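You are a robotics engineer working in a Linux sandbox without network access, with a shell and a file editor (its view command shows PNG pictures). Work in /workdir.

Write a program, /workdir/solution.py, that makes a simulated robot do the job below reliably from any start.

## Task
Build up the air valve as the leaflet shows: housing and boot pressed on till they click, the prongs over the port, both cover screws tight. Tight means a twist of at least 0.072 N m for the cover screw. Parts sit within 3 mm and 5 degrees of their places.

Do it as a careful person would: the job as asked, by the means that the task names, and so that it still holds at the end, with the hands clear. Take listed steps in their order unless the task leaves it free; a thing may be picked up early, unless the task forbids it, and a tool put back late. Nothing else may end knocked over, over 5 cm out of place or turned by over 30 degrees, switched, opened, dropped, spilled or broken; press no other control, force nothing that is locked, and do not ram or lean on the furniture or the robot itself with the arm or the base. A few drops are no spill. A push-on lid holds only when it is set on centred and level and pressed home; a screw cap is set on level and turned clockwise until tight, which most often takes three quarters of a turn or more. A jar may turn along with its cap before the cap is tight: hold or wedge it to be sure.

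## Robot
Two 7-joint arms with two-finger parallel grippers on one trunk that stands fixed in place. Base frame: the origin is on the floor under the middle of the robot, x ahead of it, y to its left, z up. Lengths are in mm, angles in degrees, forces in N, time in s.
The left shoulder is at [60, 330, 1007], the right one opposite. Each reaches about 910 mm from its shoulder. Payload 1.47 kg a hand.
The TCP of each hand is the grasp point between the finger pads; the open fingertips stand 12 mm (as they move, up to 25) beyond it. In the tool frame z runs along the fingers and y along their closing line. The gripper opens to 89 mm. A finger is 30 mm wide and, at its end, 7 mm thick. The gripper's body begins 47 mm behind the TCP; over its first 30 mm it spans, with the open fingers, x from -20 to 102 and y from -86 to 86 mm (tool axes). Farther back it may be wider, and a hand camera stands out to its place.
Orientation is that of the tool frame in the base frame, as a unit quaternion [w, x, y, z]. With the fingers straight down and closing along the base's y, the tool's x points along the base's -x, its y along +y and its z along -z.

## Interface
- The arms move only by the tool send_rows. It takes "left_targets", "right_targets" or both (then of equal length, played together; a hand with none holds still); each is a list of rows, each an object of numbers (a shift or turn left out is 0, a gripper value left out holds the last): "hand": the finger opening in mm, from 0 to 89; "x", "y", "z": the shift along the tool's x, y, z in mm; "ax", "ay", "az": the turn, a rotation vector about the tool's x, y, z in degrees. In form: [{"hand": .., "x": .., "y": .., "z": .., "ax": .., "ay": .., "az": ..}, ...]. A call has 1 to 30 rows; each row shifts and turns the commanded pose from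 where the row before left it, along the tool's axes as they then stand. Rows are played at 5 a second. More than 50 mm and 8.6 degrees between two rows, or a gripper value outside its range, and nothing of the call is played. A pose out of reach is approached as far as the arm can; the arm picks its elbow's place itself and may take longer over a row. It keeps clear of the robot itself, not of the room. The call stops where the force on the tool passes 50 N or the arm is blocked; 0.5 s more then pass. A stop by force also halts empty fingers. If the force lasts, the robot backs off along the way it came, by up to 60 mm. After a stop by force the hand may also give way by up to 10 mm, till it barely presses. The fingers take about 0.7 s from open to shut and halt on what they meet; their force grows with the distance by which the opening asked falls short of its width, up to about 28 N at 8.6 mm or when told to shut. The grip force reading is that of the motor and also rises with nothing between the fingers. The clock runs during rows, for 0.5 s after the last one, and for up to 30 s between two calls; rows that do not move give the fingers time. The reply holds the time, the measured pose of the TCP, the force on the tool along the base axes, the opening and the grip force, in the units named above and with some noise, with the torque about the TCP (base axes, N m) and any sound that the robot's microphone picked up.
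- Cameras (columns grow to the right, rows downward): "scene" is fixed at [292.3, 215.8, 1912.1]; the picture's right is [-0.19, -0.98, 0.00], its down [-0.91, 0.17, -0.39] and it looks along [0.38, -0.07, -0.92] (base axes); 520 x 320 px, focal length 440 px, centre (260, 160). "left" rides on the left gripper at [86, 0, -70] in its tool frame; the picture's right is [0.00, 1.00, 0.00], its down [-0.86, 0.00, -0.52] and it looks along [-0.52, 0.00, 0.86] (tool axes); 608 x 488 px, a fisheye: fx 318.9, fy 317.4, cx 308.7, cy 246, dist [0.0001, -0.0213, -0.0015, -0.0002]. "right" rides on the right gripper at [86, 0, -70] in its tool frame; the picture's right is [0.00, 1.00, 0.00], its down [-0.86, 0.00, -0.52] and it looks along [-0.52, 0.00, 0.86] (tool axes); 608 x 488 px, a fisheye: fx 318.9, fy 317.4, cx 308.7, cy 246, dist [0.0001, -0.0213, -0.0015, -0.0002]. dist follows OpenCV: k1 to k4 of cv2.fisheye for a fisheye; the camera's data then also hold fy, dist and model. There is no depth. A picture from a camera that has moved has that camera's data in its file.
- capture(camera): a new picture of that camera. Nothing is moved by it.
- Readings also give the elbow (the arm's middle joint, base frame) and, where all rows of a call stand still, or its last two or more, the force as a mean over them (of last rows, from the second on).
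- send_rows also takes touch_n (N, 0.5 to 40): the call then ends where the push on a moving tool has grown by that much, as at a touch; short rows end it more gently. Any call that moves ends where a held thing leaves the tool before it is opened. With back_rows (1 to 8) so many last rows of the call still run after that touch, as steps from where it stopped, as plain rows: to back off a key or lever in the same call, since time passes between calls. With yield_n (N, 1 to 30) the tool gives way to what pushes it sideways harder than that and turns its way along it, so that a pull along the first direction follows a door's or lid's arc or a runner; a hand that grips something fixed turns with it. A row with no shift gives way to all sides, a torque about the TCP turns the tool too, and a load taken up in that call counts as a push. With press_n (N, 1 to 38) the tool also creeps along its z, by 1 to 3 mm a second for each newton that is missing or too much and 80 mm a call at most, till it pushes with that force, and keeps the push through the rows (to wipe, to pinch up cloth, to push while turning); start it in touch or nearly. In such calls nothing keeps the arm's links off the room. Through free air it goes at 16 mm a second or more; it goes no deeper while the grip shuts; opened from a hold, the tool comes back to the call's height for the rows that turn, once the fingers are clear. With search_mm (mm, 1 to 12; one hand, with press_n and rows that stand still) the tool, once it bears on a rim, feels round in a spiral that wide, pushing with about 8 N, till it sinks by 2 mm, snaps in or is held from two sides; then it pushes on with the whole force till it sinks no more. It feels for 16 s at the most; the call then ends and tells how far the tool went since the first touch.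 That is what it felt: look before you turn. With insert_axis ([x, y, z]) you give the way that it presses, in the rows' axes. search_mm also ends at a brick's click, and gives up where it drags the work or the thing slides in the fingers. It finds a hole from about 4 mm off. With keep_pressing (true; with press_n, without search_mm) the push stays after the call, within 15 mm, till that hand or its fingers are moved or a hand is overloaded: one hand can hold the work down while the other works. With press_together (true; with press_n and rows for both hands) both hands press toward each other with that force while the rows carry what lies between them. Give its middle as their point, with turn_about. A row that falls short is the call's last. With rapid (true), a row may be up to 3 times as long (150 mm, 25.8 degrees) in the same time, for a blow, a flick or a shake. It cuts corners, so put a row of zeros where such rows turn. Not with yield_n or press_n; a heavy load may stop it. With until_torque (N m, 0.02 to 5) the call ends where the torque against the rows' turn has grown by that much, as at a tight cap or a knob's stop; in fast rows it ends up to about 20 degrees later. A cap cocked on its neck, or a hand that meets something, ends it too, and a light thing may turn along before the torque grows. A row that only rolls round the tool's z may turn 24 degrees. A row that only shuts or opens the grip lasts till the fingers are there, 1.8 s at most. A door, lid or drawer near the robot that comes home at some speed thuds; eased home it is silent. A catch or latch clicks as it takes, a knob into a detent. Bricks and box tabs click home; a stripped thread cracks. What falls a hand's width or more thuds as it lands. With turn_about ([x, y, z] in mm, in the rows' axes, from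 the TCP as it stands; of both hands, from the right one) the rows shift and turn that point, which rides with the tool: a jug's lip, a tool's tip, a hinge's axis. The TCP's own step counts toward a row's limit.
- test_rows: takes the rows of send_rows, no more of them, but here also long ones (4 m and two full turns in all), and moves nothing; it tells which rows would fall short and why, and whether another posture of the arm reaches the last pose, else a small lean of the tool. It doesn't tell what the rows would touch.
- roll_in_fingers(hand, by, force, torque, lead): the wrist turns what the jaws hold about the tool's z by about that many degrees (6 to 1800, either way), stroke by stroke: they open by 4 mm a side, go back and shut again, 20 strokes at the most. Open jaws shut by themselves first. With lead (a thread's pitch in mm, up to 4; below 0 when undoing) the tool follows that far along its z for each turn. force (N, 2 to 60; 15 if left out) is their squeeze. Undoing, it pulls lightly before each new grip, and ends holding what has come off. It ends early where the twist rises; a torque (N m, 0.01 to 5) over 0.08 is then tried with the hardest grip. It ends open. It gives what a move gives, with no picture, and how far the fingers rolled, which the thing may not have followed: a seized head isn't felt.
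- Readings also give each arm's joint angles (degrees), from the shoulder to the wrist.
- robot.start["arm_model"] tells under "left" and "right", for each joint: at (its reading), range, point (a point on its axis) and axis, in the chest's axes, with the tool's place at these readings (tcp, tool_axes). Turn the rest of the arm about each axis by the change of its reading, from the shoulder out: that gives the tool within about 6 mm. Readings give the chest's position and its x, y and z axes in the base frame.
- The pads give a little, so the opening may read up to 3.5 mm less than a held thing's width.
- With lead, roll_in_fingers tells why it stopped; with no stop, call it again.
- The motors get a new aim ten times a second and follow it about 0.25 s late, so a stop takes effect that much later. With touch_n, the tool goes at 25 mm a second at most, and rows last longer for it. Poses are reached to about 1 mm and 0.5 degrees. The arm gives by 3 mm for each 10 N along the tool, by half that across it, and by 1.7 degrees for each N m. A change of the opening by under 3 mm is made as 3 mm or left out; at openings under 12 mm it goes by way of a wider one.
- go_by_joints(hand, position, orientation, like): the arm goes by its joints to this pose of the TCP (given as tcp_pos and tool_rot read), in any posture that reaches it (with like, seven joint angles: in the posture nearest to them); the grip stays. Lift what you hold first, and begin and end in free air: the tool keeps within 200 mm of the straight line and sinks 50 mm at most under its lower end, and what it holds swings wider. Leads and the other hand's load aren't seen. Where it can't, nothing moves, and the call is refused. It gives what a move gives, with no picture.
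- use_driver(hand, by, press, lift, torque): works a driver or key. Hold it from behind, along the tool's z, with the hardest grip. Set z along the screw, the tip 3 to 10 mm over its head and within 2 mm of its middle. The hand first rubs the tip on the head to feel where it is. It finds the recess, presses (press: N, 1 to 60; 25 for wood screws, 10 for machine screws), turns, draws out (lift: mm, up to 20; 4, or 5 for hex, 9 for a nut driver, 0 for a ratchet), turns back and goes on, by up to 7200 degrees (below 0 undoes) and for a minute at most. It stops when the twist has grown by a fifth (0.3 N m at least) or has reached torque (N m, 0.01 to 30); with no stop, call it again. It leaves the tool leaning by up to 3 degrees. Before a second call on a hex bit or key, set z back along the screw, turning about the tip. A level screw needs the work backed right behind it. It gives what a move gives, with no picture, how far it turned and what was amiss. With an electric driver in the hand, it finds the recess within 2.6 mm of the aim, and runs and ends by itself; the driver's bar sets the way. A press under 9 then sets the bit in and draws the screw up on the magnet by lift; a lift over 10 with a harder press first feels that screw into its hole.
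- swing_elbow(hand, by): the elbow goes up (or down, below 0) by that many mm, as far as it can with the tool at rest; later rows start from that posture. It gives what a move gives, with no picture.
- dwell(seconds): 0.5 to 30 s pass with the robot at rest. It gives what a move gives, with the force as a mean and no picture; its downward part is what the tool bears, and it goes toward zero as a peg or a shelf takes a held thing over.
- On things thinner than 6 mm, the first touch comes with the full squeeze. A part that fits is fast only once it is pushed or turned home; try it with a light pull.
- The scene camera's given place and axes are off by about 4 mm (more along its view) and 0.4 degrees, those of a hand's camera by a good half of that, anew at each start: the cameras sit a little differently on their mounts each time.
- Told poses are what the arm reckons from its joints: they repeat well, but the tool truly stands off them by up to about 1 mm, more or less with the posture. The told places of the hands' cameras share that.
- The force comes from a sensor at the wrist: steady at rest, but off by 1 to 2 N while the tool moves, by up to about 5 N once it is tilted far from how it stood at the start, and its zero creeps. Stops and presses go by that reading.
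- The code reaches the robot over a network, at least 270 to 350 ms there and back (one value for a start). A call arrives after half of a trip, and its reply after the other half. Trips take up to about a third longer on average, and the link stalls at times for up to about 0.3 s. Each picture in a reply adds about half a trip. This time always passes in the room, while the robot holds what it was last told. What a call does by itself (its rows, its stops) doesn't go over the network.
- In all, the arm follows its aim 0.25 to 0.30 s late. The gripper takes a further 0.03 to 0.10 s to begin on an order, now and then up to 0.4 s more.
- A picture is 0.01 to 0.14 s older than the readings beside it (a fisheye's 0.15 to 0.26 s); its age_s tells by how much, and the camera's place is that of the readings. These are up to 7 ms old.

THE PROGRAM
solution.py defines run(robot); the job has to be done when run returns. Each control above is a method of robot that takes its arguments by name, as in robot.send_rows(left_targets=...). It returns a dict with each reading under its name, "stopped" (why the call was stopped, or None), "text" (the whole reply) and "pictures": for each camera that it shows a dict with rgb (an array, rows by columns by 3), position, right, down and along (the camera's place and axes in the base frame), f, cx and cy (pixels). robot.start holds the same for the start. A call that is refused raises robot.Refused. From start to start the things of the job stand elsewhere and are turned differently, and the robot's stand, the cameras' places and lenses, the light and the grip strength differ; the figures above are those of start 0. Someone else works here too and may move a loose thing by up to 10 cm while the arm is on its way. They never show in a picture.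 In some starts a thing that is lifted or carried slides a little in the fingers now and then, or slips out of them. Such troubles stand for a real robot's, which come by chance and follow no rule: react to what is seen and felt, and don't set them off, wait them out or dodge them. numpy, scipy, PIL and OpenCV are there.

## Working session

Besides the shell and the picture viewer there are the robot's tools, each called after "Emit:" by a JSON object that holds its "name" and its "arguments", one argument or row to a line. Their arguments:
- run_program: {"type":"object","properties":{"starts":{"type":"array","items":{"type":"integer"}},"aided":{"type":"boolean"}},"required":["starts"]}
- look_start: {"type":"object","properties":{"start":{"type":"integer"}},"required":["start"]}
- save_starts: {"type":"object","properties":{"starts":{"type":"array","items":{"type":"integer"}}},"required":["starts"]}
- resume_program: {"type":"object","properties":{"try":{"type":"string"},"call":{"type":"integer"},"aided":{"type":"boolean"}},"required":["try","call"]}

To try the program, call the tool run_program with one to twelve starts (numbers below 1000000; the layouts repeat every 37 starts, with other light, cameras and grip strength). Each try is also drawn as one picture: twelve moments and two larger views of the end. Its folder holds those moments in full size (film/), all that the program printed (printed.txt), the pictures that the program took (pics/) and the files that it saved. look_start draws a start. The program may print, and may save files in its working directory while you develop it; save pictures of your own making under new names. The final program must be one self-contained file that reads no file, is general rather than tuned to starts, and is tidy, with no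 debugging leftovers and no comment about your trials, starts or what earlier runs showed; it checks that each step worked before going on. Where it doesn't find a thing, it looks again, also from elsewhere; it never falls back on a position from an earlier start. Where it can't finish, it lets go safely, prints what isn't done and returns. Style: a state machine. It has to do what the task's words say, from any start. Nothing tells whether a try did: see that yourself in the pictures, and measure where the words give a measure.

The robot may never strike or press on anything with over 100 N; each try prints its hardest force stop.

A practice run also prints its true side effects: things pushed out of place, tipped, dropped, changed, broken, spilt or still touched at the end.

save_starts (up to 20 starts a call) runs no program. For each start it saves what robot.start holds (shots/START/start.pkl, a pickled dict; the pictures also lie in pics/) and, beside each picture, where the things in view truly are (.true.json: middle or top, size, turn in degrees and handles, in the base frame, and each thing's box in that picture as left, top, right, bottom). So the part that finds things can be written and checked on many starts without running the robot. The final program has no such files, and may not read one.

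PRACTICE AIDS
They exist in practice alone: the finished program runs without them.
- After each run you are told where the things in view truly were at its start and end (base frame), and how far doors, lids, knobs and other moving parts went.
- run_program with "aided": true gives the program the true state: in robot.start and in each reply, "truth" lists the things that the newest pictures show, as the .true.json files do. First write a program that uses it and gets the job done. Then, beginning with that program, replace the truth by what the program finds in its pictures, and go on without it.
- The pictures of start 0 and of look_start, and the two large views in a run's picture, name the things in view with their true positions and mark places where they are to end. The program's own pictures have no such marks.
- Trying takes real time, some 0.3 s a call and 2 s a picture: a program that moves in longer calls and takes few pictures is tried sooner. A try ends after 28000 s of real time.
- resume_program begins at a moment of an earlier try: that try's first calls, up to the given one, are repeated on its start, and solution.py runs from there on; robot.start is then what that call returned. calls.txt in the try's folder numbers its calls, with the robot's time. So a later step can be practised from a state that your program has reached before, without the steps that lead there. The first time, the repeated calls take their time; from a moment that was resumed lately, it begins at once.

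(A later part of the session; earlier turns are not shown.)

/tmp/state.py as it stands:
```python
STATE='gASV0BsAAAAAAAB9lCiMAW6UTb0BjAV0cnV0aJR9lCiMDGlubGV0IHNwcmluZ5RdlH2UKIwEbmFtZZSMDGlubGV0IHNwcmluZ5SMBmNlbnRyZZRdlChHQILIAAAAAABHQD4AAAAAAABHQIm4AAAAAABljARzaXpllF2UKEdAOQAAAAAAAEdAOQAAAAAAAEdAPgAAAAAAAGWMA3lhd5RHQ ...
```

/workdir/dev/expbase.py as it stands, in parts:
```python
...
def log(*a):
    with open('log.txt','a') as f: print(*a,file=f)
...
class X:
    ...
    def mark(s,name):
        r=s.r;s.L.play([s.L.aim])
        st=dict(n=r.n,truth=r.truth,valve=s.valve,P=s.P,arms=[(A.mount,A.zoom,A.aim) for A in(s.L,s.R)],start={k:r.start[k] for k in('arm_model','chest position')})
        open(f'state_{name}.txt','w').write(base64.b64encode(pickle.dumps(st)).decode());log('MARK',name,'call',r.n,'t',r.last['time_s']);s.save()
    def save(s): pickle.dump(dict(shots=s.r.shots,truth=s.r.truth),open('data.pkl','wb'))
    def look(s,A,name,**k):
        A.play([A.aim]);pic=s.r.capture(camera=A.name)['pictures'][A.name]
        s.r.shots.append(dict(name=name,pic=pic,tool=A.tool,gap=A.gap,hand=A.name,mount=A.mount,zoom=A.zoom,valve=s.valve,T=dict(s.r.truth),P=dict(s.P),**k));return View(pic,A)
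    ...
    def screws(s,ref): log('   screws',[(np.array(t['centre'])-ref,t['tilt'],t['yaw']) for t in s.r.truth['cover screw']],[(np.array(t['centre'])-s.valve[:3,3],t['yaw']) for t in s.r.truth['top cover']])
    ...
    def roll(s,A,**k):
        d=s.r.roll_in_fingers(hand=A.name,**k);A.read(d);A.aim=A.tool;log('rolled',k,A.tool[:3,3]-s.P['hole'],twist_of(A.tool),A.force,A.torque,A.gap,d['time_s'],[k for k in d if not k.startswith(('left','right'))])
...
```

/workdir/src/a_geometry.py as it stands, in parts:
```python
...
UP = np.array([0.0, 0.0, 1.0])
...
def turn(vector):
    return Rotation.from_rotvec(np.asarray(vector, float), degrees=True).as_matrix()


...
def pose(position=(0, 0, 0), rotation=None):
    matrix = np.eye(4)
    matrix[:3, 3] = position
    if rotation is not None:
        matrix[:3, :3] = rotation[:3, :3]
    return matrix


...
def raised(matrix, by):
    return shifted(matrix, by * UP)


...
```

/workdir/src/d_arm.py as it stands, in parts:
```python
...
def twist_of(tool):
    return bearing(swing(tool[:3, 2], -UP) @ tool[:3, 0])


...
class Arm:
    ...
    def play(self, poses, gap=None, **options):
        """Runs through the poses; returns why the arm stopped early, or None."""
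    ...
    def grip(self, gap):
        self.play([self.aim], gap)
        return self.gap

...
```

```bash
cd /workdir; cat src/c_vision.py src/d_arm.py
```

```text
# -------------------------------------------------------------------------------------- vision

TIP_GAPS, TIP_LENGTHS = [0, 12, 30, 50, 70, 89], [25.1, 25.8, 25.6, 23.5, 19.5, 12.8]


def tip_length(gap):
    """How far the fingertips stand beyond the TCP."""
    return float(np.interp(gap, TIP_GAPS, TIP_LENGTHS))


def gripper_boxes(gap):
    """The gripper as boxes (x0, x1, y0, y1, z0, z1) of the tool frame."""
    tip, y = tip_length(gap), gap / 2
    finger = [(-16, 16, y, y + 6.5, tip - 41, tip), (-9, 9, y, y + 12, tip - 41, tip - 9),
              (-17, 17, y - 2, y + 24, tip - 56, tip - 40), (-19, 19, 0, y + 42, -80, tip - 56)]
    other = [(x0, x1, -y1, -y0, z0, z1) for x0, x1, y0, y1, z0, z1 in finger]
    return np.array(finger + other + [(-38, 38, -48, 48, -200, -48)], float)


def box_points(box, step):
    points = lattice(*(span(low, high, step) for low, high in box.reshape(3, 2)))
    return points[((points == box[::2]) | (points == box[1::2])).any(1)]


class View:
    """A picture of a hand camera."""

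    def __init__(self, picture, arm):
        self.arm, self.tool = arm, arm.tool
        axes = np.column_stack([picture[name] for name in ("right", "down", "along")])
        self.told = pose(picture["position"], Rotation.from_matrix(axes).as_matrix())
        self.focal = np.array([picture["f"], picture["fy"]])
        self.middle = np.array([picture["cx"], picture["cy"]])
        self.lens = [*picture["dist"][::-1], 1.0]
        self.rgb = picture["rgb"]
        self.image = cv2.GaussianBlur(picture["rgb"].astype(np.float32), (0, 0), 0.6)
        self.slopes = [cv2.Scharr(self.image, -1, dx, 1 - dx, scale=1 / 32) for dx in (1, 0)]
        self.open = np.zeros(self.image.shape[:2], np.uint8)
        cv2.circle(self.open, np.round(self.middle).astype(int).tolist(), 300, 1, -1)
        self.open[:3] = self.open[-3:] = 0
        for box in gripper_boxes(arm.gap):
            points = box_points(box + [-1, 1, -1, 1, 0, 1], 12)
            hull = cv2.convexHull(self.project(apply(self.tool, points[points[:, 2] > -90])))
            cv2.fillConvexPoly(self.open, np.round(hull).astype(np.int32), 0)

    @property
    def camera(self):
        return self.told @ self.arm.mount

    def project(self, points):
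        camera = self.camera
        local = (points - camera[:3, 3]) @ camera[:3, :3]
        off_axis = np.hypot(local[..., 0], local[..., 1]) + 1e-9
        theta = np.arctan2(off_axis, local[..., 2])
        scale = self.arm.zoom * theta * np.polyval(self.lens, theta ** 2) / off_axis
        return (self.middle + self.focal * local[..., :2] * scale[..., None]).astype(np.float32)

    def sample(self, image, pixels, method=cv2.INTER_LINEAR):
        return cv2.remap(image, pixels.astype(np.float32), None, method)

    def shows(self, pixels):
        column, row = np.moveaxis(np.round(pixels).astype(int), -1, 0)
        rows, columns = self.open.shape
        return self.open[np.clip(row, 0, rows - 1), np.clip(column, 0, columns - 1)] > 0

    def unhidden(self, points, things):
        """Which points can be seen past the gripper and the things, given as (shape, pose)."""
        seen = self.shows(self.project(points))
        for shape, place in things:
            back = inverse(place)
            seen[seen] = ~shape.hides(apply(back, points[seen]), apply(back, self.camera[:3, 3]))
        return seen


class Edges:
    """The visible edges of a shape in a view, each with the image edges found across it."""

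    def __init__(self, view, shape, place, others, reach):
        self.view = view
        eye = view.camera[:3, 3]
        points, tangents = shape.outline(apply(inverse(place), eye))
        tangents = tangents @ place[:3, :3].T
        world = apply(place, points)
        seen = (view.unhidden(world, [(shape, place), *others])
                & (abs(np.sum(unit(world - eye) * tangents, 1)) < 0.95))
        self.points, world = points[seen], world[seen]
        self.pixels = view.project(world)
        along = unit(view.project(world + 0.3 * tangents[seen]) - self.pixels)
        self.across = along[:, ::-1] * [1, -1]
        self.gain = np.column_stack([self.offset(world + step) for step in np.eye(3)])
        self.found = self.strength = np.zeros((0, 1))
        if not seen.any():
            return
        steps = np.arange(-reach - 0.5, reach + 0.6, 0.5)
        strip = self.pixels[:, None] + steps[:, None] * self.across[:, None]
        dx, dy = (sum(view.sample(slope, strip + side * along[:, None], cv2.INTER_CUBIC)
                      for side in (-0.8, 0.8)) for slope in view.slopes)
        slope, skew = (np.linalg.norm(dx * d[:, None, :1] + dy * d[:, None, 1:], axis=2)
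                       for d in (self.across, along))
        before, peak, after = slope[:, :-2], slope[:, 1:-1], slope[:, 2:]
        is_peak = (peak >= before) & (peak > after) & view.shows(strip[:, 1:-1])
        bend = np.maximum(2 * peak - before - after, 1e-6)
        self.found = steps[1:-1] + 0.25 * (after - before) / bend * is_peak
        light = view.sample(view.image, strip).mean(2)[:, 1:-1] + 20
        contrast = np.maximum(peak - 1.5 * skew[:, 1:-1], 0) / light
        self.strength = is_peak * contrast ** 2 / (contrast ** 2 + 0.12 ** 2)

    def offset(self, world):
        return np.sum((self.view.project(world) - self.pixels) * self.across, 1)

    def match(self, place, blur):
        """How far each edge is from its match in the image, in pixels, and how sure that is."""
        miss = self.found - self.offset(apply(place, self.points))[:, None]
        weight = self.strength * np.exp(-0.5 * (miss / blur) ** 2)
        total = weight.sum(1)
        return (weight * miss).sum(1) / (total + 1e-9), total / (total + 0.15), weight.max(1)

    def jacobian(self, place, about):
        arms = apply(place, self.points) - about
        return np.hstack([self.gain, np.radians(np.cross(arms, self.gain))])


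def moved(place, step, about):
    return shifted(turned(place, step[3:], about), step[:3])


BLURS = (6.0, 4.0, 2.6, 1.7, 1.1, 0.8)
EDGE_NOISE = 2.0        # pixels; generous, since the errors of neighbouring points go together


def fit(shape, guess, views, doubt=(8, 8, 8, 15, 15, 15), others=(), blurs=BLURS[1:]):
    """Moves the guess till its edges match; `doubt` is how far off it may be in each freedom.

    Returns the pose and, for every visible edge point, how well it is borne out (0 to 1).
    """
    place, total, stiffness = guess, np.zeros(6), 1 / np.square(doubt)
    for blur in blurs:
        edges = [Edges(view, shape, place, others, np.ceil(2.2 * blur)) for view in views]
        for _ in range(4):
            about = apply(place, shape.centre)
            miss, weight, _ = map(np.concatenate, zip(*(e.match(place, blur) for e in edges)))
            rows = np.vstack([e.jacobian(place, about) for e in edges])
            weighted = rows.T * weight / max(EDGE_NOISE, 1.5 * blur) ** 2
            step = np.linalg.solve(weighted @ rows + np.diag(stiffness),
                                   weighted @ miss - stiffness * total)
            place, total = moved(place, step, about), total + step
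    return place, np.concatenate([e.match(place, 1.0)[2] for e in edges])


def calibrate(shape, place, views):
    """Finds the thing's pose and the true mounts of the cameras together."""
    arms = list({view.arm: None for view in views})
    doubt = np.array([5, 5, 0.5, 0.3, 0.3, 5] + [2, 2, 2, 0.3, 0.3, 0.3, 0.005] * len(arms))
    total = np.zeros(len(doubt))
    for blur in BLURS + BLURS[-1:]:
        edges = [Edges(view, shape, place, (), np.ceil(2.2 * blur)) for view in views]
        for _ in range(4):
            about = apply(place, shape.centre)
            normal, pull = np.diag(doubt ** -2.0), -total / doubt ** 2
            for e in edges:
                camera, first = e.view.camera, 6 + 7 * arms.index(e.view.arm)
                rows = np.zeros((len(e.points), len(doubt)))
                rows[:, :6] = e.jacobian(place, about)
                rows[:, first:first + 6] = -(e.jacobian(place, camera[:3, 3])
                                             @ np.kron(np.eye(2), camera[:3, :3]))
                rows[:, first + 6] = np.sum((e.pixels - e.view.middle) * e.across, 1)
                miss, weight, _ = e.match(place, blur)
                weighted = rows.T * weight / max(EDGE_NOISE, 1.5 * blur) ** 2
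                normal, pull = normal + weighted @ rows, pull + weighted @ miss
            step = np.linalg.solve(normal, pull)
            place, total = moved(place, step[:6], about), total + step
            for arm, change in zip(arms, step[6:].reshape(-1, 7)):
                arm.mount = arm.mount @ pose(change[:3], turn(change[3:6]))
                arm.zoom *= 1 + change[6]
    return place, np.concatenate([e.match(place, 1.0)[2] for e in edges])

# ------------------------------------------------------------------------------------ the arms

FINGERS_DOWN = np.diag([1.0, -1.0, -1.0])       # the camera is on the side away from the robot
ARM_LENGTH, WRIST_BACK, WRIST_SIDE = 646.0, 246.7, 76.0
ELBOW_UP = [0, -10, 0, 100, 0, 100, 0]
MAX_TWIST = 150
OPEN = 89.0


def tool_rotation(direction, twist):
    """Fingers along `direction`, rolled by `twist` from the posture with the camera outward."""
    return swing(-UP, direction) @ turn(twist * UP) @ FINGERS_DOWN


def twist_of(tool):
    return bearing(swing(tool[:3, 2], -UP) @ tool[:3, 0])


def blend(a, b, share):
    """A tool pose between two others, on a way that keeps the last joint off its stop."""
    lean_a, lean_b = turn_of(swing(-UP, a[:3, 2])), turn_of(swing(-UP, b[:3, 2]))
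    direction = turn(lean_a + share * (lean_b - lean_a)) @ -UP
    twist = twist_of(a) + share * (twist_of(b) - twist_of(a))
    return pose(a[:3, 3] + share * (b[:3, 3] - a[:3, 3]), tool_rotation(direction, twist))


class Arm:
    """One arm with its gripper and camera. `tool` is the measured pose, `aim` the commanded one."""

    def __init__(self, robot, name):
        self.robot, self.name = robot, name
        self.side = 1 if name == "left" else -1
        self.shoulder = (np.array(robot.start["chest position"])
                         + robot.start["arm_model"][name]["point"][1])
        self.mount, self.zoom = np.eye(4), 1.0      # corrections of the camera's told data
        self.read(robot.start)
        self.aim = self.tool

    def read(self, reply):
        w, x, y, z = reply[f"{self.name}_tool_rot"]
        self.tool = pose(reply[f"{self.name}_tcp_pos"],
                         Rotation.from_quat([x, y, z, w]).as_matrix())
        self.gap = reply[f"{self.name}_finger_gap"]
        self.force = np.array(reply[f"{self.name}_ft_force"])
        self.torque = np.array(reply[f"{self.name}_ft_torque"])
        self.reply = reply

    def wrist(self, tool):
        along = tool[:3, 2]
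        back = tool[:3, 3] - WRIST_BACK * along
        inward = swing(-UP, along) @ unit((self.shoulder - back) * [1, 1, 0])
        return back + WRIST_SIDE * inward

    def slack(self, tool):
        """How much farther the arm could stretch at this pose."""
        return ARM_LENGTH - np.linalg.norm(self.wrist(tool) - self.shoulder)

    def outward(self, point):
        return unit((point - self.shoulder) * [1, 1, 0])

    def strain(self, tool):
        """How far the last joint is from the middle of its range."""
        return abs(twist_of(tool) - bearing(self.outward(self.wrist(tool))))

    def reaches(self, tool, slack=0.0):
        return self.slack(tool) >= slack and self.strain(tool) <= MAX_TWIST

    def leaned(self, tool, slack=0.0):
        """The pose, leaned outward about the fingertips as far as the arm's length asks."""
        tips = apply(tool, [0, 0, 25])
        axis = np.cross(self.outward(tips), UP)
        for lean in range(70):
            candidate = turned(tool, lean * axis, tips)
            if self.slack(candidate) >= slack:
                return candidate
        raise Trouble("a place is out of reach")

    def path(self, start, goal, step):
        count = max(np.linalg.norm(goal[:3, 3] - start[:3, 3]) / step,
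                    (abs(twist_of(goal) - twist_of(start)) + angle(start[:3, 2], goal[:3, 2])) / 8)
        count = max(1, int(np.ceil(count)))
        return [blend(start, goal, (i + 1) / count) for i in range(count)]

    def play(self, poses, gap=None, **options):
        """Runs through the poses; returns why the arm stopped early, or None."""
        rows, ends, last = [], [], self.aim
        for goal in poses:
            change = inverse(last) @ goal
            count = int(max(np.linalg.norm(change[:3, 3]) / 49,
                            np.linalg.norm(turn_of(change)) / 8.5)) + 1
            for left in range(count, 0, -1):
                change = inverse(last) @ goal
                shift, rotation = change[:3, 3] / left, turn_of(change) / left
                rows.append(dict(zip(("x", "y", "z", "ax", "ay", "az"),
                                     map(float, (*shift, *rotation)))))
                last = last @ pose(shift, turn(rotation))
                ends.append(last)
        if gap is not None:
            rows[0]["hand"] = float(np.clip(gap, 0, OPEN))
        for first in range(0, len(rows), 30):
            reply = self.robot.send_rows(**{f"{self.name}_targets": rows[first:first + 30]},
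                                         **options)
            self.read(reply)
            self.aim = ends[first:first + 30][-1]
            drift = inverse(self.aim) @ self.tool
            if reply["stopped"] or "press_n" in options or np.linalg.norm(drift[:3, 3]) > 3:
                self.aim = self.tool
            elif len(rows) > 1:
                self.aim = self.aim @ pose(0.25 * drift[:3, 3], turn(0.25 * turn_of(drift)))
            if reply["stopped"]:
                return reply["stopped"]
        return None

    def move(self, *goals, step=40.0, gap=None):
        """Moves through free air."""
        poses, last = [], self.aim
        for goal in goals:
            poses += [self.leaned(p, -2.0) for p in self.path(last, goal, step)]
            last = goal
        stopped = self.play(poses, gap)
        if stopped:
            raise Trouble(f"the {self.name} hand was stopped: {stopped}")
        if np.linalg.norm(self.tool[:3, 3] - poses[-1][:3, 3]) > 6:
            raise Trouble(f"the {self.name} hand fell short")

    def feel(self, goal, force=2.5, step=4.0):
        """Moves slowly towards the goal; tells whether something was touched on the way."""
        return bool(self.play(self.path(self.aim, goal, step), touch_n=force))

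    def grip(self, gap):
        self.play([self.aim], gap)
        return self.gap

    def park(self):
        """Puts the hand aside, with the elbow up and the last joint in the middle of its range."""
        goal = pose([380, 400 * self.side, 1080], FINGERS_DOWN)
        x, y, z, w = Rotation.from_matrix(goal[:3, :3]).as_quat()
        try:
            self.read(self.robot.go_by_joints(hand=self.name, position=goal[:3, 3].tolist(),
                                              orientation=[w, x, y, z], like=ELBOW_UP))
        except self.robot.Refused:
            return False
        self.aim = self.tool
        return True

    def look(self):
        self.play([self.aim])
        return View(self.robot.capture(camera=self.name)["pictures"][self.name], self)
```

```bash
cd /workdir; cat dev/expbase.py dev/e1.py dev/mk.sh dev/lg.sh dev/build.py
```

```text
import pickle,base64
np.set_printoptions(precision=2,suppress=True,linewidth=200)
NAMES={'inlet spring':'INLET_SPRING','piston spring':'PISTON_SPRING','inlet poppet':'POPPET','fibre gasket':'GASKET','valve piston':'PISTON','rubber buffer':'BUFFER','thrust ring':'RING','plunger':'PLUNGER','dust boot':'BOOT','cover screw':'SCREW','piston housing':'HOUSING','top cover':'COVER'}
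def log(*a):
    with open('log.txt','a') as f: print(*a,file=f)
class Spy:
    def __init__(s,robot,n0=0):
        s.r=robot;s.start=robot.start;s.Refused=robot.Refused;s.n=n0;s.truth={};s.note(robot.start);s.shots=[];s.last=robot.start
    def note(s,d):
        seen={}
        for t in d.get('truth',[]): seen.setdefault(t['name'],{})[tuple(t['centre'])]=t
        for n in seen:
            if n=='cover screw' and len(seen[n])==1 and n in s.truth:
                t=list(seen[n].values())[0];old=sorted(s.truth[n],key=lambda o:np.linalg.norm(np.subtract(o['centre'],t['centre'])))
                s.truth[n]=[t]+[o for o in old if np.linalg.norm(np.subtract(o['centre'],t['centre']))>8][-1:]
            else: s.truth[n]=list(seen[n].values())
    def __getattr__(s,name):
        f=getattr(s.r,name)
        def g(**k):
            d=f(**k);s.n+=1;s.note(d)
            if 'time_s' in d: s.last=d
            extra=[l for l in d.get('text','').split('\n') if l and not any(l.startswith(p) for p in('left joints allow','right joints allow','left_','right_','time_s','chest','picture','truth'))]
            if name!='capture' and extra: log(f'      [{s.n}] {name}:',' | '.join(extra)[:400])
            return d
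        return g
def hover(A,c,dist,lean,twist):
    d=turn(np.cross(A.outward(c),UP)*lean)@-UP
    T=pose(c-d*dist,tool_rotation(d,bearing(A.outward(c))+twist))
    while A.slack(T)<3: T=turned(T,np.cross(A.outward(c),UP),c)
    return T
def go(A,T,z=985,gap=None):
    A.move(pose([*A.aim[:2,3],max(z,A.aim[2,3])],A.aim))
    A.move(pose([*T[:2,3],max(z,T[2,3])],T),T,gap=gap)
def across(axis_point,axis,out,tau,width,low,lead=None):
    out=unit(out-axis*(out@axis));t=np.radians(tau)
    z=-np.cos(t)*axis+np.sin(t)*out;x=np.cos(t)*out+np.sin(t)*axis
    R=np.column_stack([x,np.cross(z,x),z])
    if lead is None: lead=np.interp(abs(tau),[0,10,45,90],[-13,-6,0,6])
    sg=1 if tau>=0 else -1
    corner=axis_point+axis*(low+3)+out*lead*sg
    return pose(corner-R@[-13*sg,0,tip_length(width)-3],R)
class X:
    def __init__(s,robot,state=None):
        if state:
            st=pickle.loads(base64.b64decode(state));robot.start=dict(st['start'],**robot.start)
        s.r=r=Spy(robot,st['n'] if state else 0);s.L,s.R=Arm(r,'left'),Arm(r,'right');s.P={};s.valve=None
        if state:
            r.truth=dict(st['truth'],**r.truth);s.valve=st['valve'];s.P=st['P']
            for A,m in zip((s.L,s.R),st['arms']): A.mount,A.zoom,A.aim=m
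    def mark(s,name):
        r=s.r;s.L.play([s.L.aim])
        st=dict(n=r.n,truth=r.truth,valve=s.valve,P=s.P,arms=[(A.mount,A.zoom,A.aim) for A in(s.L,s.R)],start={k:r.start[k] for k in('arm_model','chest position')})
        open(f'state_{name}.txt','w').write(base64.b64encode(pickle.dumps(st)).decode());log('MARK',name,'call',r.n,'t',r.last['time_s']);s.save()
    def save(s): pickle.dump(dict(shots=s.r.shots,truth=s.r.truth),open('data.pkl','wb'))
    def look(s,A,name,**k):
        A.play([A.aim]);pic=s.r.capture(camera=A.name)['pictures'][A.name]
        s.r.shots.append(dict(name=name,pic=pic,tool=A.tool,gap=A.gap,hand=A.name,mount=A.mount,zoom=A.zoom,valve=s.valve,T=dict(s.r.truth),P=dict(s.P),**k));return View(pic,A)
    def aside(s,A): go(A,pose([380,400*A.side,1080],FINGERS_DOWN))
    def begin(s):
        L,R=s.L,s.R
        ok=[L.park(),R.park()]
        if not ok[0]: L.park()
        for A in(L,R):
            Rr=tool_rotation(turn([0,-18,0])@-UP,0);A.move(pose(np.array([600,180*A.side,1180])-Rr@[86,0,-70],Rr));s.look(A,'wide');s.aside(A)
        s.B=np.array(s.r.truth['valve board'][0]['centre']);c=s.B+[5,0,97.5];V=[]
        for A in(L,R):
            for d,l,t in[(70,0,-90),(70,0,0),(70,0,90),(80,25,0)]: A.move(hover(A,c,d,l,t));V.append(s.look(A,'body'))
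            s.aside(A)
        s.valve,q=calibrate(FLANGE,pose(c),V);s.valve=pose(s.valve[:3,3],turn(UP*turn_of(s.valve)[2]))
        log('valve',s.valve[:3,3]-s.B,q.mean(),[(A.mount[:3,3],turn_of(A.mount),A.zoom) for A in(L,R)])
    def find(s,name,i=0,A=None):
        t=s.r.truth[name][i];sh=globals()[NAMES[name]];c=np.array(t['centre'],float)
        A=A or(s.L if c[1]>s.valve[1,3] else s.R)
        near=abs(c[1]-s.valve[1,3])<150;V=[]
        for tw in(-40,40):
            T=hover(A,c,150 if near else 85,5,tw)
            go(A,T,985 if tw<0 else 0,89);V.append(s.look(A,name))
        t=min(s.r.truth[name],key=lambda o:np.linalg.norm(o['centre']-c));G=[]
        for h in([0] if t['tilt']==0 else range(0,360,30)):
            Rr=turn(heading(h)*t['tilt'])@turn(UP*(t['yaw']+90)*(not sh.round));G.append(pose(np.array(t['centre'])-Rr@sh.centre,Rr))
        p,q=max([fit(sh,g,V,doubt=(3,3,1,.1,.1,5) if t['tilt']==0 else(3,3,1,15,15,15),blurs=BLURS[2:]) for g in G],key=lambda r:r[1].mean())
        log('found',name,p[:3,3],'tilt',round(tilt_of(p),1),'q',q.mean().round(2),'truth',t['centre']);return A,sh,p
    def exact(s,A,T,tol=.3,tries=4):
        for i in range(tries):
            e=T[:3,3]-A.tool[:3,3]
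            if np.linalg.norm(e[:2])<tol: break
            A.play([raised(T,4),T])
        return T[:3,3]-A.tool[:3,3]
    def pick(s,A,sh,p,T,width,clear=5,gap=0,up=70):
        go(A,raised(T,35),min(985,A.aim[2,3]),min(89,width+2*clear))
        A.move(raised(T,12));hit=A.feel(T,3);e=s.exact(A,T) if not hit else None
        f0=A.force.copy();g=A.grip(gap);hold=inverse(A.tool)@p
        if sh.round:
            hold[1,3]-=apply(hold,sh.centre)[1]
        A.move(raised(A.aim,8),step=4);A.move(raised(A.aim,up))
        v=s.look(A,'held');p2,q=fit(sh,A.tool@hold,[v],doubt=(2,2,2,4,4,4),blurs=BLURS[2:]);h2=inverse(A.tool)@p2
        log('picked hit',hit,'err',e,'gap',g,A.gap,'df',A.force-f0,'in hand shift',apply(h2,sh.centre)-apply(hold,sh.centre),turn_of(h2@inverse(hold)),q.mean().round(2))
        return hold
    def target(s,A,hold,goal,spin=True,tw=0):
        if spin:
            T=goal@inverse(hold);a=bearing(A.outward(goal[:3,3]))+tw-twist_of(T)
            goal=turned(goal,UP*a,goal[:3,3])
        return goal@inverse(hold)
    def lower(s,A,hold,T,start,extra=3,force=2.5):
        go(A,raised(T,start));e=s.exact(A,raised(T,start));f0=A.force.copy()
        hit=A.feel(raised(T,-extra),force,2)
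        log('lowered hit',hit,'start err',e,'foot',(A.tool@hold)[:3,3]-s.valve[:3,3],'df',A.force-f0)
        return hit
    def release(s,A,gap,up=45):
        A.grip(gap);A.move(raised(A.aim,10),step=5);A.move(raised(A.aim,up))
    def inspect(s,A,name,z):
        c=s.valve[:3,3]+UP*z
        for tw,l in((-45,10),(45,10)): A.move(hover(A,c,75,l,tw),gap=89);s.look(A,'check '+name)
        log('  truth',name,[(np.array(t['centre'])-s.valve[:3,3],t['tilt'],t['yaw'],np.array(t['foot_top_z'])-s.valve[2,3]) for t in s.r.truth[name]])
    def simple(s,name,width,low,tau,seat,start,opening,gap=0,out=None,tw=0,extra=3,force=2.5,clear=5):
        A,sh,p=s.find(name);o=A.outward(p[:3,3]) if out is None else np.array(out,float)
        T=across(p[:3,3],p[:3,2],o,tau,width,low)
        hold=s.pick(A,sh,p,T,width,clear,gap)
        T=s.target(A,hold,raised(s.valve,seat),True,tw)
        s.lower(A,hold,T,start,extra,force);s.look(A,'lowered '+name);s.release(A,opening);s.inspect(A,name,seat+sh.height);s.aside(A);s.mark(name.split()[-1]+name[0])
    def housing(s,beta=180,rmid=33.7,width=13.7,depth=12,tau=0):
        A,sh,p=s.find('piston housing');rad=p[:3,:3]@heading(beta);o=np.cross(UP,rad)
        if o@A.outward(p[:3,3])<0: o=-o
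        T=across(p[:3,3]+rad*rmid,p[:3,2],o,tau,width,54.4-depth)
        hold=s.pick(A,sh,p,T,width,6,up=130)
        T=s.target(A,hold,raised(s.valve,-5),False)
        s.lower(A,hold,T,28,3,4);s.look(A,'lowered housing');s.release(A,26);s.inspect(A,'piston housing',50);s.mark('housing_set')
        return A
    def press(s,A,c,gap,out,force,tau=0):
        T=across(c,UP,out,tau,gap,0);go(A,raised(T,10),0,gap);hit=A.feel(raised(T,-6),3,2);z0=A.tool[2,3];log('press touch',hit,z0-T[2,3]);f0=A.force.copy()
        for f in force:
            A.play([A.aim]*8,press_n=f,insert_axis=(A.aim[:3,:3].T@-UP).tolist());log('  press',f,'dz',round(A.tool[2,3]-z0,2),A.force-f0)
        A.play([raised(A.aim,8),raised(A.aim,16)]);A.aim=A.tool;hit=A.feel(raised(T,-9),3,2);log('  retouch',A.tool[2,3]-T[2,3]);A.move(raised(A.aim,40))
    def refit(s,A,sh,guess,z,others=()):
        c=s.valve[:3,3]+UP*z;V=[]
        for tw,l in((-60,5),(60,5)):
            T=hover(A,c,80,l,tw);go(A,T,985 if tw<0 else 0,89);V.append(s.look(A,'refit'))
        p,q=fit(sh,guess,V,doubt=(2,2,2,2,2,4),others=others,blurs=BLURS[2:]);log('refit',p[:3,3]-s.valve[:3,3],turn_of(p),q.mean().round(2));return p
    def cover(s):
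        H=s.refit(s.R,HOUSING,raised(s.valve,-6),50,[(RING,raised(s.valve,53)),(PISTON,raised(s.valve,15))]);s.P['housing']=H
        A,sh,p=s.find('top cover');T=across(p[:3,3],p[:3,2],A.outward(s.valve[:3,3]),0,47.4,10.5)
        hold=s.pick(A,sh,p,T,47.4,6,up=130)
        T=s.target(A,hold,raised(pose(H[:3,3],turn(UP*turn_of(H)[2])),51.4),False)
        s.lower(A,hold,T,25,3,4);s.look(A,'lowered cover');s.release(A,56);s.inspect(A,'top cover',60)
        s.P['cover']=s.refit(A,COVER,raised(H,51.4),60);s.aside(A);s.mark('cover')
    def screw_pick(s,i,A=None,lean=0):
        A,sh,p=s.find('cover screw',i,A);head=apply(p,[0,0,16]);shank=unit(-p[:3,2]*[1,1,0]);x=-shank
        Rr=np.column_stack([x,np.cross(-UP,x),-UP])@turn([0,lean,0])
        floor=740 if head[2]<750 else 752
        T=pose(head*[1,1,0]+UP*(floor+3.7)-Rr@[-12,0,tip_length(9)-3],Rr);log('twist',twist_of(T),'slack',A.slack(T),'head',head)
        hold=s.pick(A,sh,p,T,9,5,up=50)
        v=s.look(A,'lowered screw held',at=A.tool[:3,3]+A.tool[:3,:3]@[-18,0,21],half=20)
        p2,q=fit(sh,A.tool@hold,[v],doubt=(1,.3,.5,6,6,6),blurs=BLURS[2:]);log('hold tip',hold[:3,3],hold[:3,2],'->',(inverse(A.tool)@p2)[:3,3],(inverse(A.tool)@p2)[:3,2],q.mean())
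        s.P['hold']=hold;s.P['hold2']=inverse(A.tool)@p2;return A
    def spy(s,A,c,name,half=25,dist=110):
        d=unit(np.array([.35,-.75*A.side,-.45]));T=pose(c,tool_rotation(d,-50*A.side));
        T=pose(c-T[:3,:3]@[20,0,dist-40],T)
        if np.linalg.norm(A.aim[:3,3]-T[:3,3])>3: go(A,T,985,89)
        return s.look(A,name,at=c,half=half)
    def screw_insert(s,A,side,b):
        hold=s.P['hold'];hole=apply(s.P['cover'],[2.3,46.5*side,8.4]);s.P['hole']=hole
        G=pose(hole);T=G@inverse(hold);G=turned(G,UP*(b-bearing(T[:3,2])),hole);T=G@inverse(hold)
        go(A,raised(T,30),1000);A.move(raised(T,4));e=s.exact(A,raised(T,4));log('over hole',e,A.reply[A.name+'_joint angles'])
        s.look(A,'lowered over hole',at=hole,half=20)
        O=s.R if A is s.L else s.L
        s.spy(O,hole+UP*8,'lowered spy')
        hit=A.feel(raised(T,-11),2,1.5);log('in hole',hit,(A.tool@hold)[:3,3]-hole,A.force)
        s.look(A,'lowered in hole',at=hole,half=20);s.spy(O,hole+UP*8,'lowered spy')
        s.mark('screw_in')
        A.grip(16);A.move(raised(A.aim,15),step=4);s.spy(O,hole+UP*8,'lowered spy');A.move(raised(A.aim,60))
        s.P['screw']=s.refit(A,SCREW,pose(hole-UP*8),60,[(COVER,s.P['cover']),(HOUSING,s.P['housing'])]);log([(np.array(t['centre'])-hole,t['tilt']) for t in s.r.truth['cover screw']])
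        s.mark('screw_set')
    def screws(s,ref): log('   screws',[(np.array(t['centre'])-ref,t['tilt'],t['yaw']) for t in s.r.truth['cover screw']],[(np.array(t['centre'])-s.valve[:3,3],t['yaw']) for t in s.r.truth['top cover']])
    def peek(s,A,c,name,half=14):
        V=[]
        for tw in(-70,20):
            A.move(hover(A,c,45,3,tw),gap=50);V.append(s.look(A,name,at=c,half=half))
        s.screws(s.P['hole']);return V
    def roll(s,A,**k):
        d=s.r.roll_in_fingers(hand=A.name,**k);A.read(d);A.aim=A.tool;log('rolled',k,A.tool[:3,3]-s.P['hole'],twist_of(A.tool),A.force,A.torque,A.gap,d['time_s'],[k for k in d if not k.startswith(('left','right'))])
    def over_hole(s,A,side,b):
        hold=s.P['hold'];hole=apply(s.P['housing'],[2.3,46.5*side,55.4]);s.P['hole']=hole
        G=pose(hole);T=G@inverse(hold);G=turned(G,UP*(b-bearing(T[:3,2])),hole);T=G@inverse(hold)
        go(A,raised(T,30),1000);A.move(raised(T,8));e=s.exact(A,raised(T,8));log('over hole',e,A.reply[A.name+'_joint angles']);return T
def run(robot):
    x=X(robot,STATE);A=x.L
    try:
        T=x.over_hole(A,1,-70);hole=x.P['hole'];hold=x.P['hold']
        hit=A.feel(raised(T,-7),2,1);log('hit',hit,(A.tool@hold)[:3,3]-hole)
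        A.grip(16);A.move(raised(A.aim,15),step=4);A.move(raised(A.aim,60))
        A.move(hover(A,hole,100,3,-70))
        V=x.peek(A,hole+UP*10,'check screw')
        p,q=fit(SCREW,pose(hole-UP*4),V,doubt=(2,2,2,6,6,6),others=[(COVER,x.P['cover'])],blurs=BLURS[2:]);log('screw',p[:3,3]-hole,turn_of(p),q.mean())
        x.mark('screw_set')
        T=pose(hole+UP*(-4+14+.3+tip_length(9)),tool_rotation(-UP,0))
        A.move(raised(T,20),gap=18);log(A.feel(T,3));log(x.exact(A,T));A.grip(0);log(A.gap,A.force,A.torque);x.mark('gripped')
        for i in range(3):
            x.roll(A,by=720,lead=0.7,torque=0.075)
            x.look(A,'check rolled',at=hole+UP*8,half=20);x.screws(hole)
        x.mark('rolled')
        A.move(raised(A.aim,30));x.peek(A,hole+UP*6,'check screw')
    finally: x.save()
#!/bin/bash
# mk.sh statefile|- files...
cd /workdir
if [ "$1" = "-" ]; then echo "STATE=None" > /tmp/state.py; else echo "STATE='$(cat $1)'" > /tmp/state.py; fi
shift
python3 dev/build.py /tmp/state.py "$@"
#!/bin/bash
# usage: lg.sh runs/NNN_startS
sed -E 's/ \| (left|right) joints allow[^]]*\]//; s/: (left|right) joints allow[^]]*\]( \|)?/:/; s/the force on the tool changed by as much as was asked; the commanded pose.*got/touch/' $1/log.txt | grep -vE '^ +\[[0-9]+\] send_rows:$' | cut -c1-${2:-330}
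import sys,glob,os
os.chdir('/workdir')
def source(extra=(),upto=None):
    files=[f for f in sorted(glob.glob('src/*.py')) if upto is None or os.path.basename(f)<upto]
    return '\n'.join(open(f).read().strip('\n')+'\n\n' for f in files+list(extra)).rstrip('\n')+'\n'
if __name__=='__main__':
    open('solution.py','w').write(source(sys.argv[1:]))
    import py_compile; py_compile.compile('solution.py',cfile='/tmp/x.pyc',doraise=True)
```

```bash
cd /workdir; cat dev/lib.py dev/checks.py; cat stats.py; dev/lg.sh runs/018_start35; cat runs/018_start35/calls.txt | tail -30
```

```text
import sys,pickle,time,glob,os
sys.path.insert(0,'/workdir/dev')
os.chdir('/workdir')
for _f in sorted(glob.glob('src/*.py')): exec(compile(open(_f).read(),_f,'exec'))
import vt
from vt import tile
np.set_printoptions(precision=2,suppress=True,linewidth=170)
class FakeArm:
    def __init__(s,name): s.name=name;s.mount=np.eye(4);s.zoom=1.0
def mkview(s,arms):
    a=arms[s['hand']];a.tool=s['tool'];a.gap=s['gap'];v=View(s['pic'],a);v.name=s.get('name');v.truth=s.get('truth');return v
def load(k,run='011'):
    d=pickle.load(open(f'runs/{run}_start{k}/data.pkl','rb'))
    arms={n:FakeArm(n) for n in('left','right')}
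    return [mkview(s,arms) for s in d['shots']],d['truth'],arms
def vcrop(v,c,half,n=300,gamma=.65,draw=(),others=()):
    cam=v.camera;c=np.array(c,float);a=unit(c-cam[:3,3]);r=unit(cam[:3,0]-a*(a@cam[:3,0]));d=np.cross(a,r)
    g=(np.arange(n)-n/2+.5)*2*half/n
    uv=v.project(c+g[None,:,None]*r+g[:,None,None]*d)
    im=cv2.remap(v.rgb,uv,None,cv2.INTER_CUBIC)[...,::-1];im=(255*(im/255.)**gamma).astype(np.uint8).copy()
    for sh,pl in draw:
        e=Edges(v,sh,pl,[o for o in list(others)+list(draw) if o[0] is not sh or o[1] is not pl],3);W=apply(pl,e.points)-cam[:3,3]
        if not len(W): continue
        q=e.match(pl,1.0)[2]
        W=W*(np.linalg.norm(c-cam[:3,3])/(W@a))[:,None]
        for w,s in zip(W,q):
            cv2.circle(im,(int((w@r/half/2*n+n/2-.5)*8),int((w@d/half/2*n+n/2-.5)*8)),7,(0,255,0) if s>.4 else (0,0,255),-1,cv2.LINE_AA,3)
    return im
def ortho(v,place,z,half,n,c=(0,0)):
    g=(np.arange(n)-n/2+.5)*2*half/n
    P=np.stack([c[0]-g[:,None]+0*g[None],c[1]-g[None]+0*g[:,None],z+0*g[None]*g[:,None]],-1)
    uv=v.project(apply(place,P));return cv2.remap(v.rgb,uv,None,cv2.INTER_CUBIC)[...,::-1].astype(np.float32),v.shows(uv)
def gridded(im,half,step=10,gamma=.65,c=(0,0)):
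    im=(255*(np.clip(im,0,255)/255.)**gamma).astype(np.uint8).copy();n=len(im)
    G=np.arange(-(half//step)*step,half+1,step)
    for a in G:
        for b in G: cv2.circle(im,(int((n/2-.5-b*n/2/half)*8),int((n/2-.5-a*n/2/half)*8)),8+8*int(a==0 or b==0),(0,255,0),-1,cv2.LINE_AA,3)
    return im
NAMES={'inlet spring':'INLET_SPRING','piston spring':'PISTON_SPRING','inlet poppet':'POPPET','fibre gasket':'GASKET','valve piston':'PISTON','rubber buffer':'BUFFER','thrust ring':'RING','plunger':'PLUNGER','dust boot':'BOOT','cover screw':'SCREW','piston housing':'HOUSING','top cover':'COVER'}
STARTS=(1,4,5,16,20,32)

def calibrated(k,run='011'):
    V,T,arms=load(k,run)
    B=np.array([t for t in T if t['name']=='valve board'][0]['centre'])
    pl,q=calibrate(FLANGE,pose(B+[5,0,97.5]),[v for v in V if v.name=='body'])
    return V,T,arms,pl,B
def pairs(V):
    L=[v for v in V if v.truth];return [(L[i].truth,L[i:i+2]) for i in range(0,len(L),2)]
def truth_guesses(t):
    sh=globals()[NAMES[t['name']]];out=[]
    for h in ([0] if t['tilt']==0 else range(0,360,30)):
        R=turn(heading(h)*t['tilt'])@turn(UP*(t['yaw']+90)*(not sh.round))
        out.append(pose(np.array(t['centre'])-R@sh.centre,R))
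    return sh,out
def truth_fit(t,vs):
    sh,G=truth_guesses(t)
    R=[fit(sh,g,vs,doubt=(3,3,3,1,1,5) if t['tilt']==0 else (3,3,3,15,15,15),blurs=BLURS[2:]) for g in G]
    p,q=max(R,key=lambda r:r[1].mean());return sh,p,q
def rzmap(items,rmax,z0,z1,res=.25,occl=True):
    rs=np.arange(res*4,rmax,res);zs=np.arange(z1,z0,-res);acc=np.zeros((len(zs),len(rs)));cnt=acc.copy()
    for v,sh,p in items:
        for th in np.arange(0,360,9):
            o=heading(th);P=rs[None,:,None]*o+zs[:,None,None]*UP
            W=apply(p,P);uv=v.project(W);t=unit(v.project(W+.3*(p[:3,:3]@np.cross(UP,o)))-uv);n=t[...,::-1]*[1,-1]
            dx,dy=[v.sample(s,uv,cv2.INTER_CUBIC) for s in v.slopes]
            g=np.linalg.norm(dx*n[...,:1]+dy*n[...,1:],axis=-1)/(v.sample(v.image,uv).mean(-1)+20)
            ok=v.shows(uv);acc+=np.sqrt(g)*ok;cnt+=ok
    return acc/np.maximum(cnt,1),rs,zs
def rzimg(m,rs,zs,sh,S=3):
    m=m-cv2.GaussianBlur(m,(0,0),8)*.7
    im=np.clip((m-np.percentile(m,5))/(m.max()-np.percentile(m,5)),0,1);im=cv2.applyColorMap((im*255).astype(np.uint8),cv2.COLORMAP_INFERNO)
    im=cv2.resize(im,None,fx=S,fy=S,interpolation=cv2.INTER_CUBIC);res=rs[1]-rs[0]
    f=lambda r,z:(int(((r-rs[0])/res+.5)*S),int(((zs[0]-z)/res+.5)*S))
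    if len(sh.profile): cv2.polylines(im,[np.array([f(*q) for q in sh.profile])],True,(0,255,0),1)
    for r in range(0,int(rs[-1]),5): cv2.putText(im,str(r),(f(r,0)[0],12),0,.4,(255,255,255));cv2.line(im,(f(r,0)[0],0),(f(r,0)[0],20),(255,255,255))
    for z in range(int(zs[-1])//5*5,int(zs[0]),5): cv2.putText(im,str(z),(0,f(0,z)[1]),0,.4,(255,255,255));cv2.line(im,(0,f(0,z)[1]),(20,f(0,z)[1]),(255,255,255))
    return im
def hcat(ims):
    H=max(i.shape[0] for i in ims);return np.hstack([np.pad(i,((0,H-i.shape[0]),(0,6),(0,0))) for i in ims])
def vcat(ims):
    H=max(i.shape[1] for i in ims);return np.vstack([np.pad(i,((0,6),(0,H-i.shape[1]),(0,0))) for i in ims])
exec(open('/workdir/dev/lib.py').read())
d=pickle.load(open(sys.argv[1]+'/data.pkl','rb'));z=float(sys.argv[2]);half=float(sys.argv[3]);pre=tuple(sys.argv[4:]) or('check','lowered')
ims=[]
for s in d['shots']:
    if s['name'].startswith(pre):
        a=FakeArm(s['hand']);a.mount=s['mount'];a.zoom=s['zoom'];v=mkview(s,{s['hand']:a})
        im=vcrop(v,s.get('at',s['valve'][:3,3]+UP*z),s.get('half',half),300);cv2.putText(im,s['name'],(3,14),0,.45,(0,255,255));ims.append(im)
tile(ims,6,'v/a.png')
import json,glob,pickle
import numpy as np
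short={'inlet poppet':'pop','inlet spring':'isp','piston spring':'psp','valve piston':'pis','rubber buffer':'buf','top cover':'cov','piston housing':'hou','dust boot':'boot','cover screw':'scr'}
for s in range(40):
    d={}
    for c in ['scene','left','right']:
        for t in json.load(open(f'shots/{s}/pics/000_{c}.true.json'))['things']:
            d[(t['name'],tuple(t['centre']))]=t
    g=[t for t in d.values() if t['name']=='fibre gasket'][0]
    b=np.array(g['centre'][:2])+[55,-315]
    o=f'{s} B{b.astype(int).tolist()} '
    for n in short:
        for t in d.values():
            if t['name']==n:
                r=np.array(t['centre'][:2])-b
                if t['tilt']>0 or n in('top cover','piston housing') and abs(t['yaw']+90)>2: o+=f"{short[n]}({r[0]:.0f},{r[1]:.0f},z{t['centre'][2]:.0f},y{t['yaw']:.0f},t{t['tilt']}) "
    for n,ref in [('plunger',(0,-252)),('thrust ring',(62,-318)),('cross screwdriver',(-75,-225))]:
        for t in d.values():
            if t['name']==n and (np.abs(np.array(t['centre'][:2])-b-ref).max()>1.5 or t['tilt']>0): o+=f' !!{n}'
    print(o)
over hole [-0.2  -0.16 -0.53] [5.4, 22.1, -2.8, 123.7, 107.1, 74.7, -146.4]
      [450] send_rows: stopped in row 12 (left hand): touch
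hit True [ 0.16 -0.5   0.34]
   screws [(array([-0.4 , -0.18,  5.69]), 0, 124.0), (array([ 106.6 ,   28.82, -156.31]), 80, 0.0)] [(array([-7.08,  0.4 , 62.59]), -91.0)]
screw [ 0.12 -1.22 -2.  ] [-3.29 -1.24  0.05] 0.4359677941784796
MARK screw_set call 461 t 737.6
False
[-0.2  -0.02 -0.56]
8.7 [-0.1 -0.2 -0.8] [-0.08 -0.04 -0.01]
MARK gripped call 466 t 744.5
      [467] roll_in_fingers: fingers rolled: 720.0 | strokes: 5
rolled {'by': 720, 'lead': 0.7, 'torque': 0.075} [ 0.2   0.12 34.99] 180.0 [-0.4  0.5 -0.9] [-0.09 -0.05 -0.02] 14.7 784.6 ['stopped', 'text', 'time_s', 'chest position', 'chest axes', 'fingers rolled', 'strokes', 'truth', 'pictures']
   screws [(array([-0.4 , -0.18,  3.69]), 0, 124.0), (array([ 106.6 ,   28.82, -156.31]), 80, 0.0)] [(array([-6.08, -0.6 , 62.59]), -91.0)]
      [470] roll_in_fingers: fingers rolled: 720.0 | strokes: 5
rolled {'by': 720, 'lead': 0.7, 'torque': 0.075} [ 0.5  -0.18 32.29] 179.5416362084918 [-0.3  0.4 -1.1] [-0.08 -0.04 -0.02] 14.7 833.2 ['stopped', 'text', 'time_s', 'chest position', 'chest axes', 'fingers rolled', 'strokes', 'truth', 'pictures']
   screws [(array([-0.4 , -0.18,  2.69]), 0, 119.0), (array([ 106.6 ,   28.82, -156.31]), 80, 0.0)] [(array([-6.08, -1.6 , 62.59]), -90.0)]
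      [473] roll_in_fingers: fingers rolled: 720.0 | strokes: 5
rolled {'by': 720, 'lead': 0.7, 'torque': 0.075} [-0.1  -0.18 31.29] 179.08328708399912 [ 0.   0.7 -0.4] [-0.07 -0.03 -0.02] 14.7 882.5 ['stopped', 'text', 'time_s', 'chest position', 'chest axes', 'fingers rolled', 'strokes', 'truth', 'pictures']
   screws [(array([-0.4 , -1.18,  0.69]), 0, 118.0), (array([ 106.6 ,   28.82, -156.31]), 80, 0.0)] [(array([-7.08, -1.6 , 62.59]), -90.0)]
MARK rolled call 476 t 885.2
      [478] send_rows: left hand out of reach, approached as far as the arm can: row 8 (row 8: joint 7 at its end (1 is at the shoulder); short by 0.0 mm and 7.0 degrees)
      [479] send_rows: left hand out of reach, approached as far as the arm can: row 1 (row 1: joint 7 at its end (1 is at the shoulder); short by 0.0 mm and 7.0 degrees)
450 720.5 s send_rows
451 721.8 s send_rows
452 723.5 s send_rows
453 724.8 s send_rows
454 728.6 s send_rows
455 729.9 s send_rows
456 731.0 s send_rows
457 731.3 s capture
458 734.8 s send_rows
459 735.9 s send_rows
460 736.3 s capture
461 737.6 s send_rows
462 738.7 s send_rows
463 740.8 s send_rows
464 742.1 s send_rows
465 743.4 s send_rows
466 744.5 s send_rows
467 784.6 s roll_in_fingers
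468 785.7 s send_rows
469 786.0 s capture
470 833.2 s roll_in_fingers
471 834.3 s send_rows
472 834.7 s capture
473 882.5 s roll_in_fingers
474 883.6 s send_rows
475 883.9 s capture
476 885.2 s send_rows
477 886.3 s send_rows
478 889.7 s send_rows
479 891.5 s send_rows
```

```bash
cd /workdir; cat > dev/e1.py <<'E'
def run(robot):
    x=X(robot,STATE);A=x.L
    try:
        hole=x.P['hole']
        log(A.reply['left_joint angles'],A.tool[:3,3]-hole,twist_of(A.tool))
        for i in range(3):
            x.roll(A,by=720,lead=0.7,torque=0.078)
            log(A.reply['text'][:1500],A.reply['left_joint angles'])
            x.look(A,'check rolled',at=hole+UP*8,half=20);x.screws(hole)
            if A.reply['stopped'] or A.reply['fingers rolled']<700: break
        x.mark('tight')
        x.roll(A,by=360,lead=0.7,torque=0.1);log(A.reply['text'][:1500]);x.look(A,'check rolled',at=hole+UP*8,half=20);x.screws(hole)
        x.mark('tight2')
        A.play([raised(A.aim,30)]);x.look(A,'check rolled',at=hole+UP*8,half=20)
    finally: x.save()
E
dev/mk.sh runs/018_start35/state_rolled.txt dev/expbase.py dev/e1.py
```

```text
(no output)
```

Emit:
{"name": "resume_program", "arguments": {
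  "try": "018_start35",
  "call": 476,
  "aided": true
}}

```text
start 35: the program crashed; ended at 906 s after 3 calls; force stops 0; side effects: av cover is still touched; picture: runs/019_start35/film.png
truly, at the start (base frame, mm): inlet spring middle [741.0, 264.0, 755.0], turned 26.0 degrees; inlet poppet middle [497.0, 18.0, 770.0], turned 29.0 degrees; fibre gasket middle [540.0, 345.0, 761.0], turned -90.0 degrees; piston spring middle [605.0, 289.0, 770.0], turned 175.0 degrees; valve piston middle [632.0, 415.0, 763.0], turned -118.0 degrees; rubber buffer middle [657.0, -222.0, 759.0], turned -90.0 degrees; thrust ring middle [657.0, -288.0, 762.0], turned -90.0 degrees; top cover middle [643.0, -120.0, 767.0], turned -90.0 degrees; plunger middle [595.0, -222.0, 771.0], turned -90.0 degrees; piston housing middle [637.0, 195.0, 780.0], turned -90.0 degrees; dust boot middle [605.0, -360.0, 750.0], turned -33.0 degrees; cross screwdriver middle [520.0, -195.0, 767.0], turned -90.0 degrees; mounted air valve middle [593.0, 30.0, 802.0], turned -90.0 degrees; valve board middle [595.0, 30.0, 752.0], turned -90.0 degrees
truly, at the end (base frame, mm): fibre gasket middle [600.0, 30.0, 851.0], turned -120.0 degrees; top cover middle [593.0, 29.0, 912.0], turned -90.0 degrees; plunger middle [595.0, -222.0, 771.0], turned -90.0 degrees; piston housing middle [597.0, 30.0, 872.0], turned -90.0 degrees; cover screw middle [602.0, 77.0, 900.0], turned 104.0 degrees; cover screw middle [709.0, 106.0, 743.0], turned 0.0 degrees; dust boot middle [605.0, -360.0, 750.0], turned -33.0 degrees; mounted air valve middle [593.0, 30.0, 802.0], turned -90.0 degrees; valve board middle [595.0, 30.0, 752.0], turned -90.0 degrees; valve leaflet middle [884.0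, 27.0, 873.0], turned -88.0 degrees; cross screwdriver middle [520.0, -195.0, 767.0], turned -90.0 degrees
Traceback (most recent call last):
  File "solution.py", line 822, in run
    if A.reply['stopped'] or A.reply['fingers rolled']<700: break
                             ~~~~~~~^^^^^^^^^^^^^^^^^^
KeyError: 'fingers rolled'
```

```bash
cd /workdir; cat runs/019_start35/log.txt; ls runs/019_start35; cat runs/019_start35/printed.txt | tail
```

```text
[-0.4, 30.3, 33.2, 87.0, -17.8, 67.9, -145.0] [-0.2  -0.18 31.09] 179.08328708399912
      [477] roll_in_fingers: fingers rolled: 1.0 | strokes: 2 | stopped: the twist at the wrist rose to the torque asked for
rolled {'by': 720, 'lead': 0.7, 'torque': 0.078} [-0.4  -0.08 31.19] -14.931948133663388 [-0.3  0.3 -0.8] [-0.08 -0.02 -0.03] 14.7 904.1 ['stopped', 'text', 'time_s', 'chest position', 'chest axes', 'fingers rolled', 'strokes', 'truth', 'pictures']
time_s: 904.1
left_tcp_pos: [602.0, 77.1, 930.5]
left_tool_rot: [-0.004, 0.992, -0.13, -0.004]
left_ft_force: [-0.3, 0.3, -0.8]
left_mean force: [-0.19, 0.57, -0.88]
left_ft_torque: [-0.08, -0.02, -0.03]
left_finger_gap: 14.7
left_grasp_force: 0.1
left_joint angles: [20.0, 27.1, 6.6, 86.7, -3.6, 67.0, 12.4]
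left_elbow: [226.9, 263.1, 1243.9]
right_tcp_pos: [380.5, -400.2, 1080.0]
right_tool_rot: [0.001, 1.0, 0.0, 0.001]
right_ft_force: [-0.2, 0.0, 0.5]
right_mean force: [-0.12, -0.05, 0.46]
right_ft_torque: [0.0, -0.03, -0.01]
right_finger_gap: 88.8
right_grasp_force: 0.1
right_joint angles: [-141.2, 38.8, 144.7, 124.6, -21.3, 88.7, 10.3]
right_elbow: [-38.0, -448.1, 1261.9]
chest position: [-0.1, -0.0, 1007.0]
chest axes: [[1.0, 0.0, 0.0], [0.0, 1.0, 0.0], [0.0, 0.0, 1.0]]
fingers rolled: 1.0
strokes: 2
stopped: the twist at the wrist rose to the torque asked for [20.0, 27.1, 6.6, 86.7, -3.6, 67.0, 12.4]
   screws [(array([-0.4 , -0.18,  0.69]), 0, 104.0), (array([ 106.6 ,   28.82, -156.31]), 80, 0.0)] [(array([-7.08, -1.6 , 62.59]), -90.0)]
calls.txt
data.pkl
film
film.png
log.txt
pics
printed.txt
solution.py
Traceback (most recent call last):
  File "solution.py", line 822, in run
    if A.reply['stopped'] or A.reply['fingers rolled']<700: break
                             ~~~~~~~^^^^^^^^^^^^^^^^^^
KeyError: 'fingers rolled'
```

```bash
cd /workdir; cat > dev/e1.py <<'E'
def run(robot):
    x=X(robot,STATE);A=x.L
    try:
        hole=x.P['hole']
        x.roll(A,by=720,lead=0.7,torque=0.078)
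        x.look(A,'check rolled',at=hole+UP*8,half=20);x.screws(hole)
        A.play([A.aim]*3);t0=A.torque.copy();A.grip(0);A.play([A.aim]*3);log('gripped',A.gap,A.torque-t0,A.force)
        for i in range(8):
            A.play([A.aim@pose((0,0,0),turn([0,0,2.5]))]);A.play([A.aim]*2);log(i,twist_of(A.tool),A.torque-t0,A.force)
            if i%2: x.look(A,'rolled');x.screws(hole)
        A.grip(15);x.look(A,'rolled');x.screws(hole)
        for tq in(0.1,0.14,0.2,0.3):
            x.roll(A,by=180,lead=0.7,torque=tq);x.look(A,'check rolled',at=hole+UP*8,half=20);x.screws(hole)
        A.play([raised(A.aim,30)]);x.look(A,'check rolled',at=hole+UP*8,half=20)
    finally: x.save()
E
dev/mk.sh runs/018_start35/state_rolled.txt dev/expbase.py dev/e1.py
```

```text
(no output)
```

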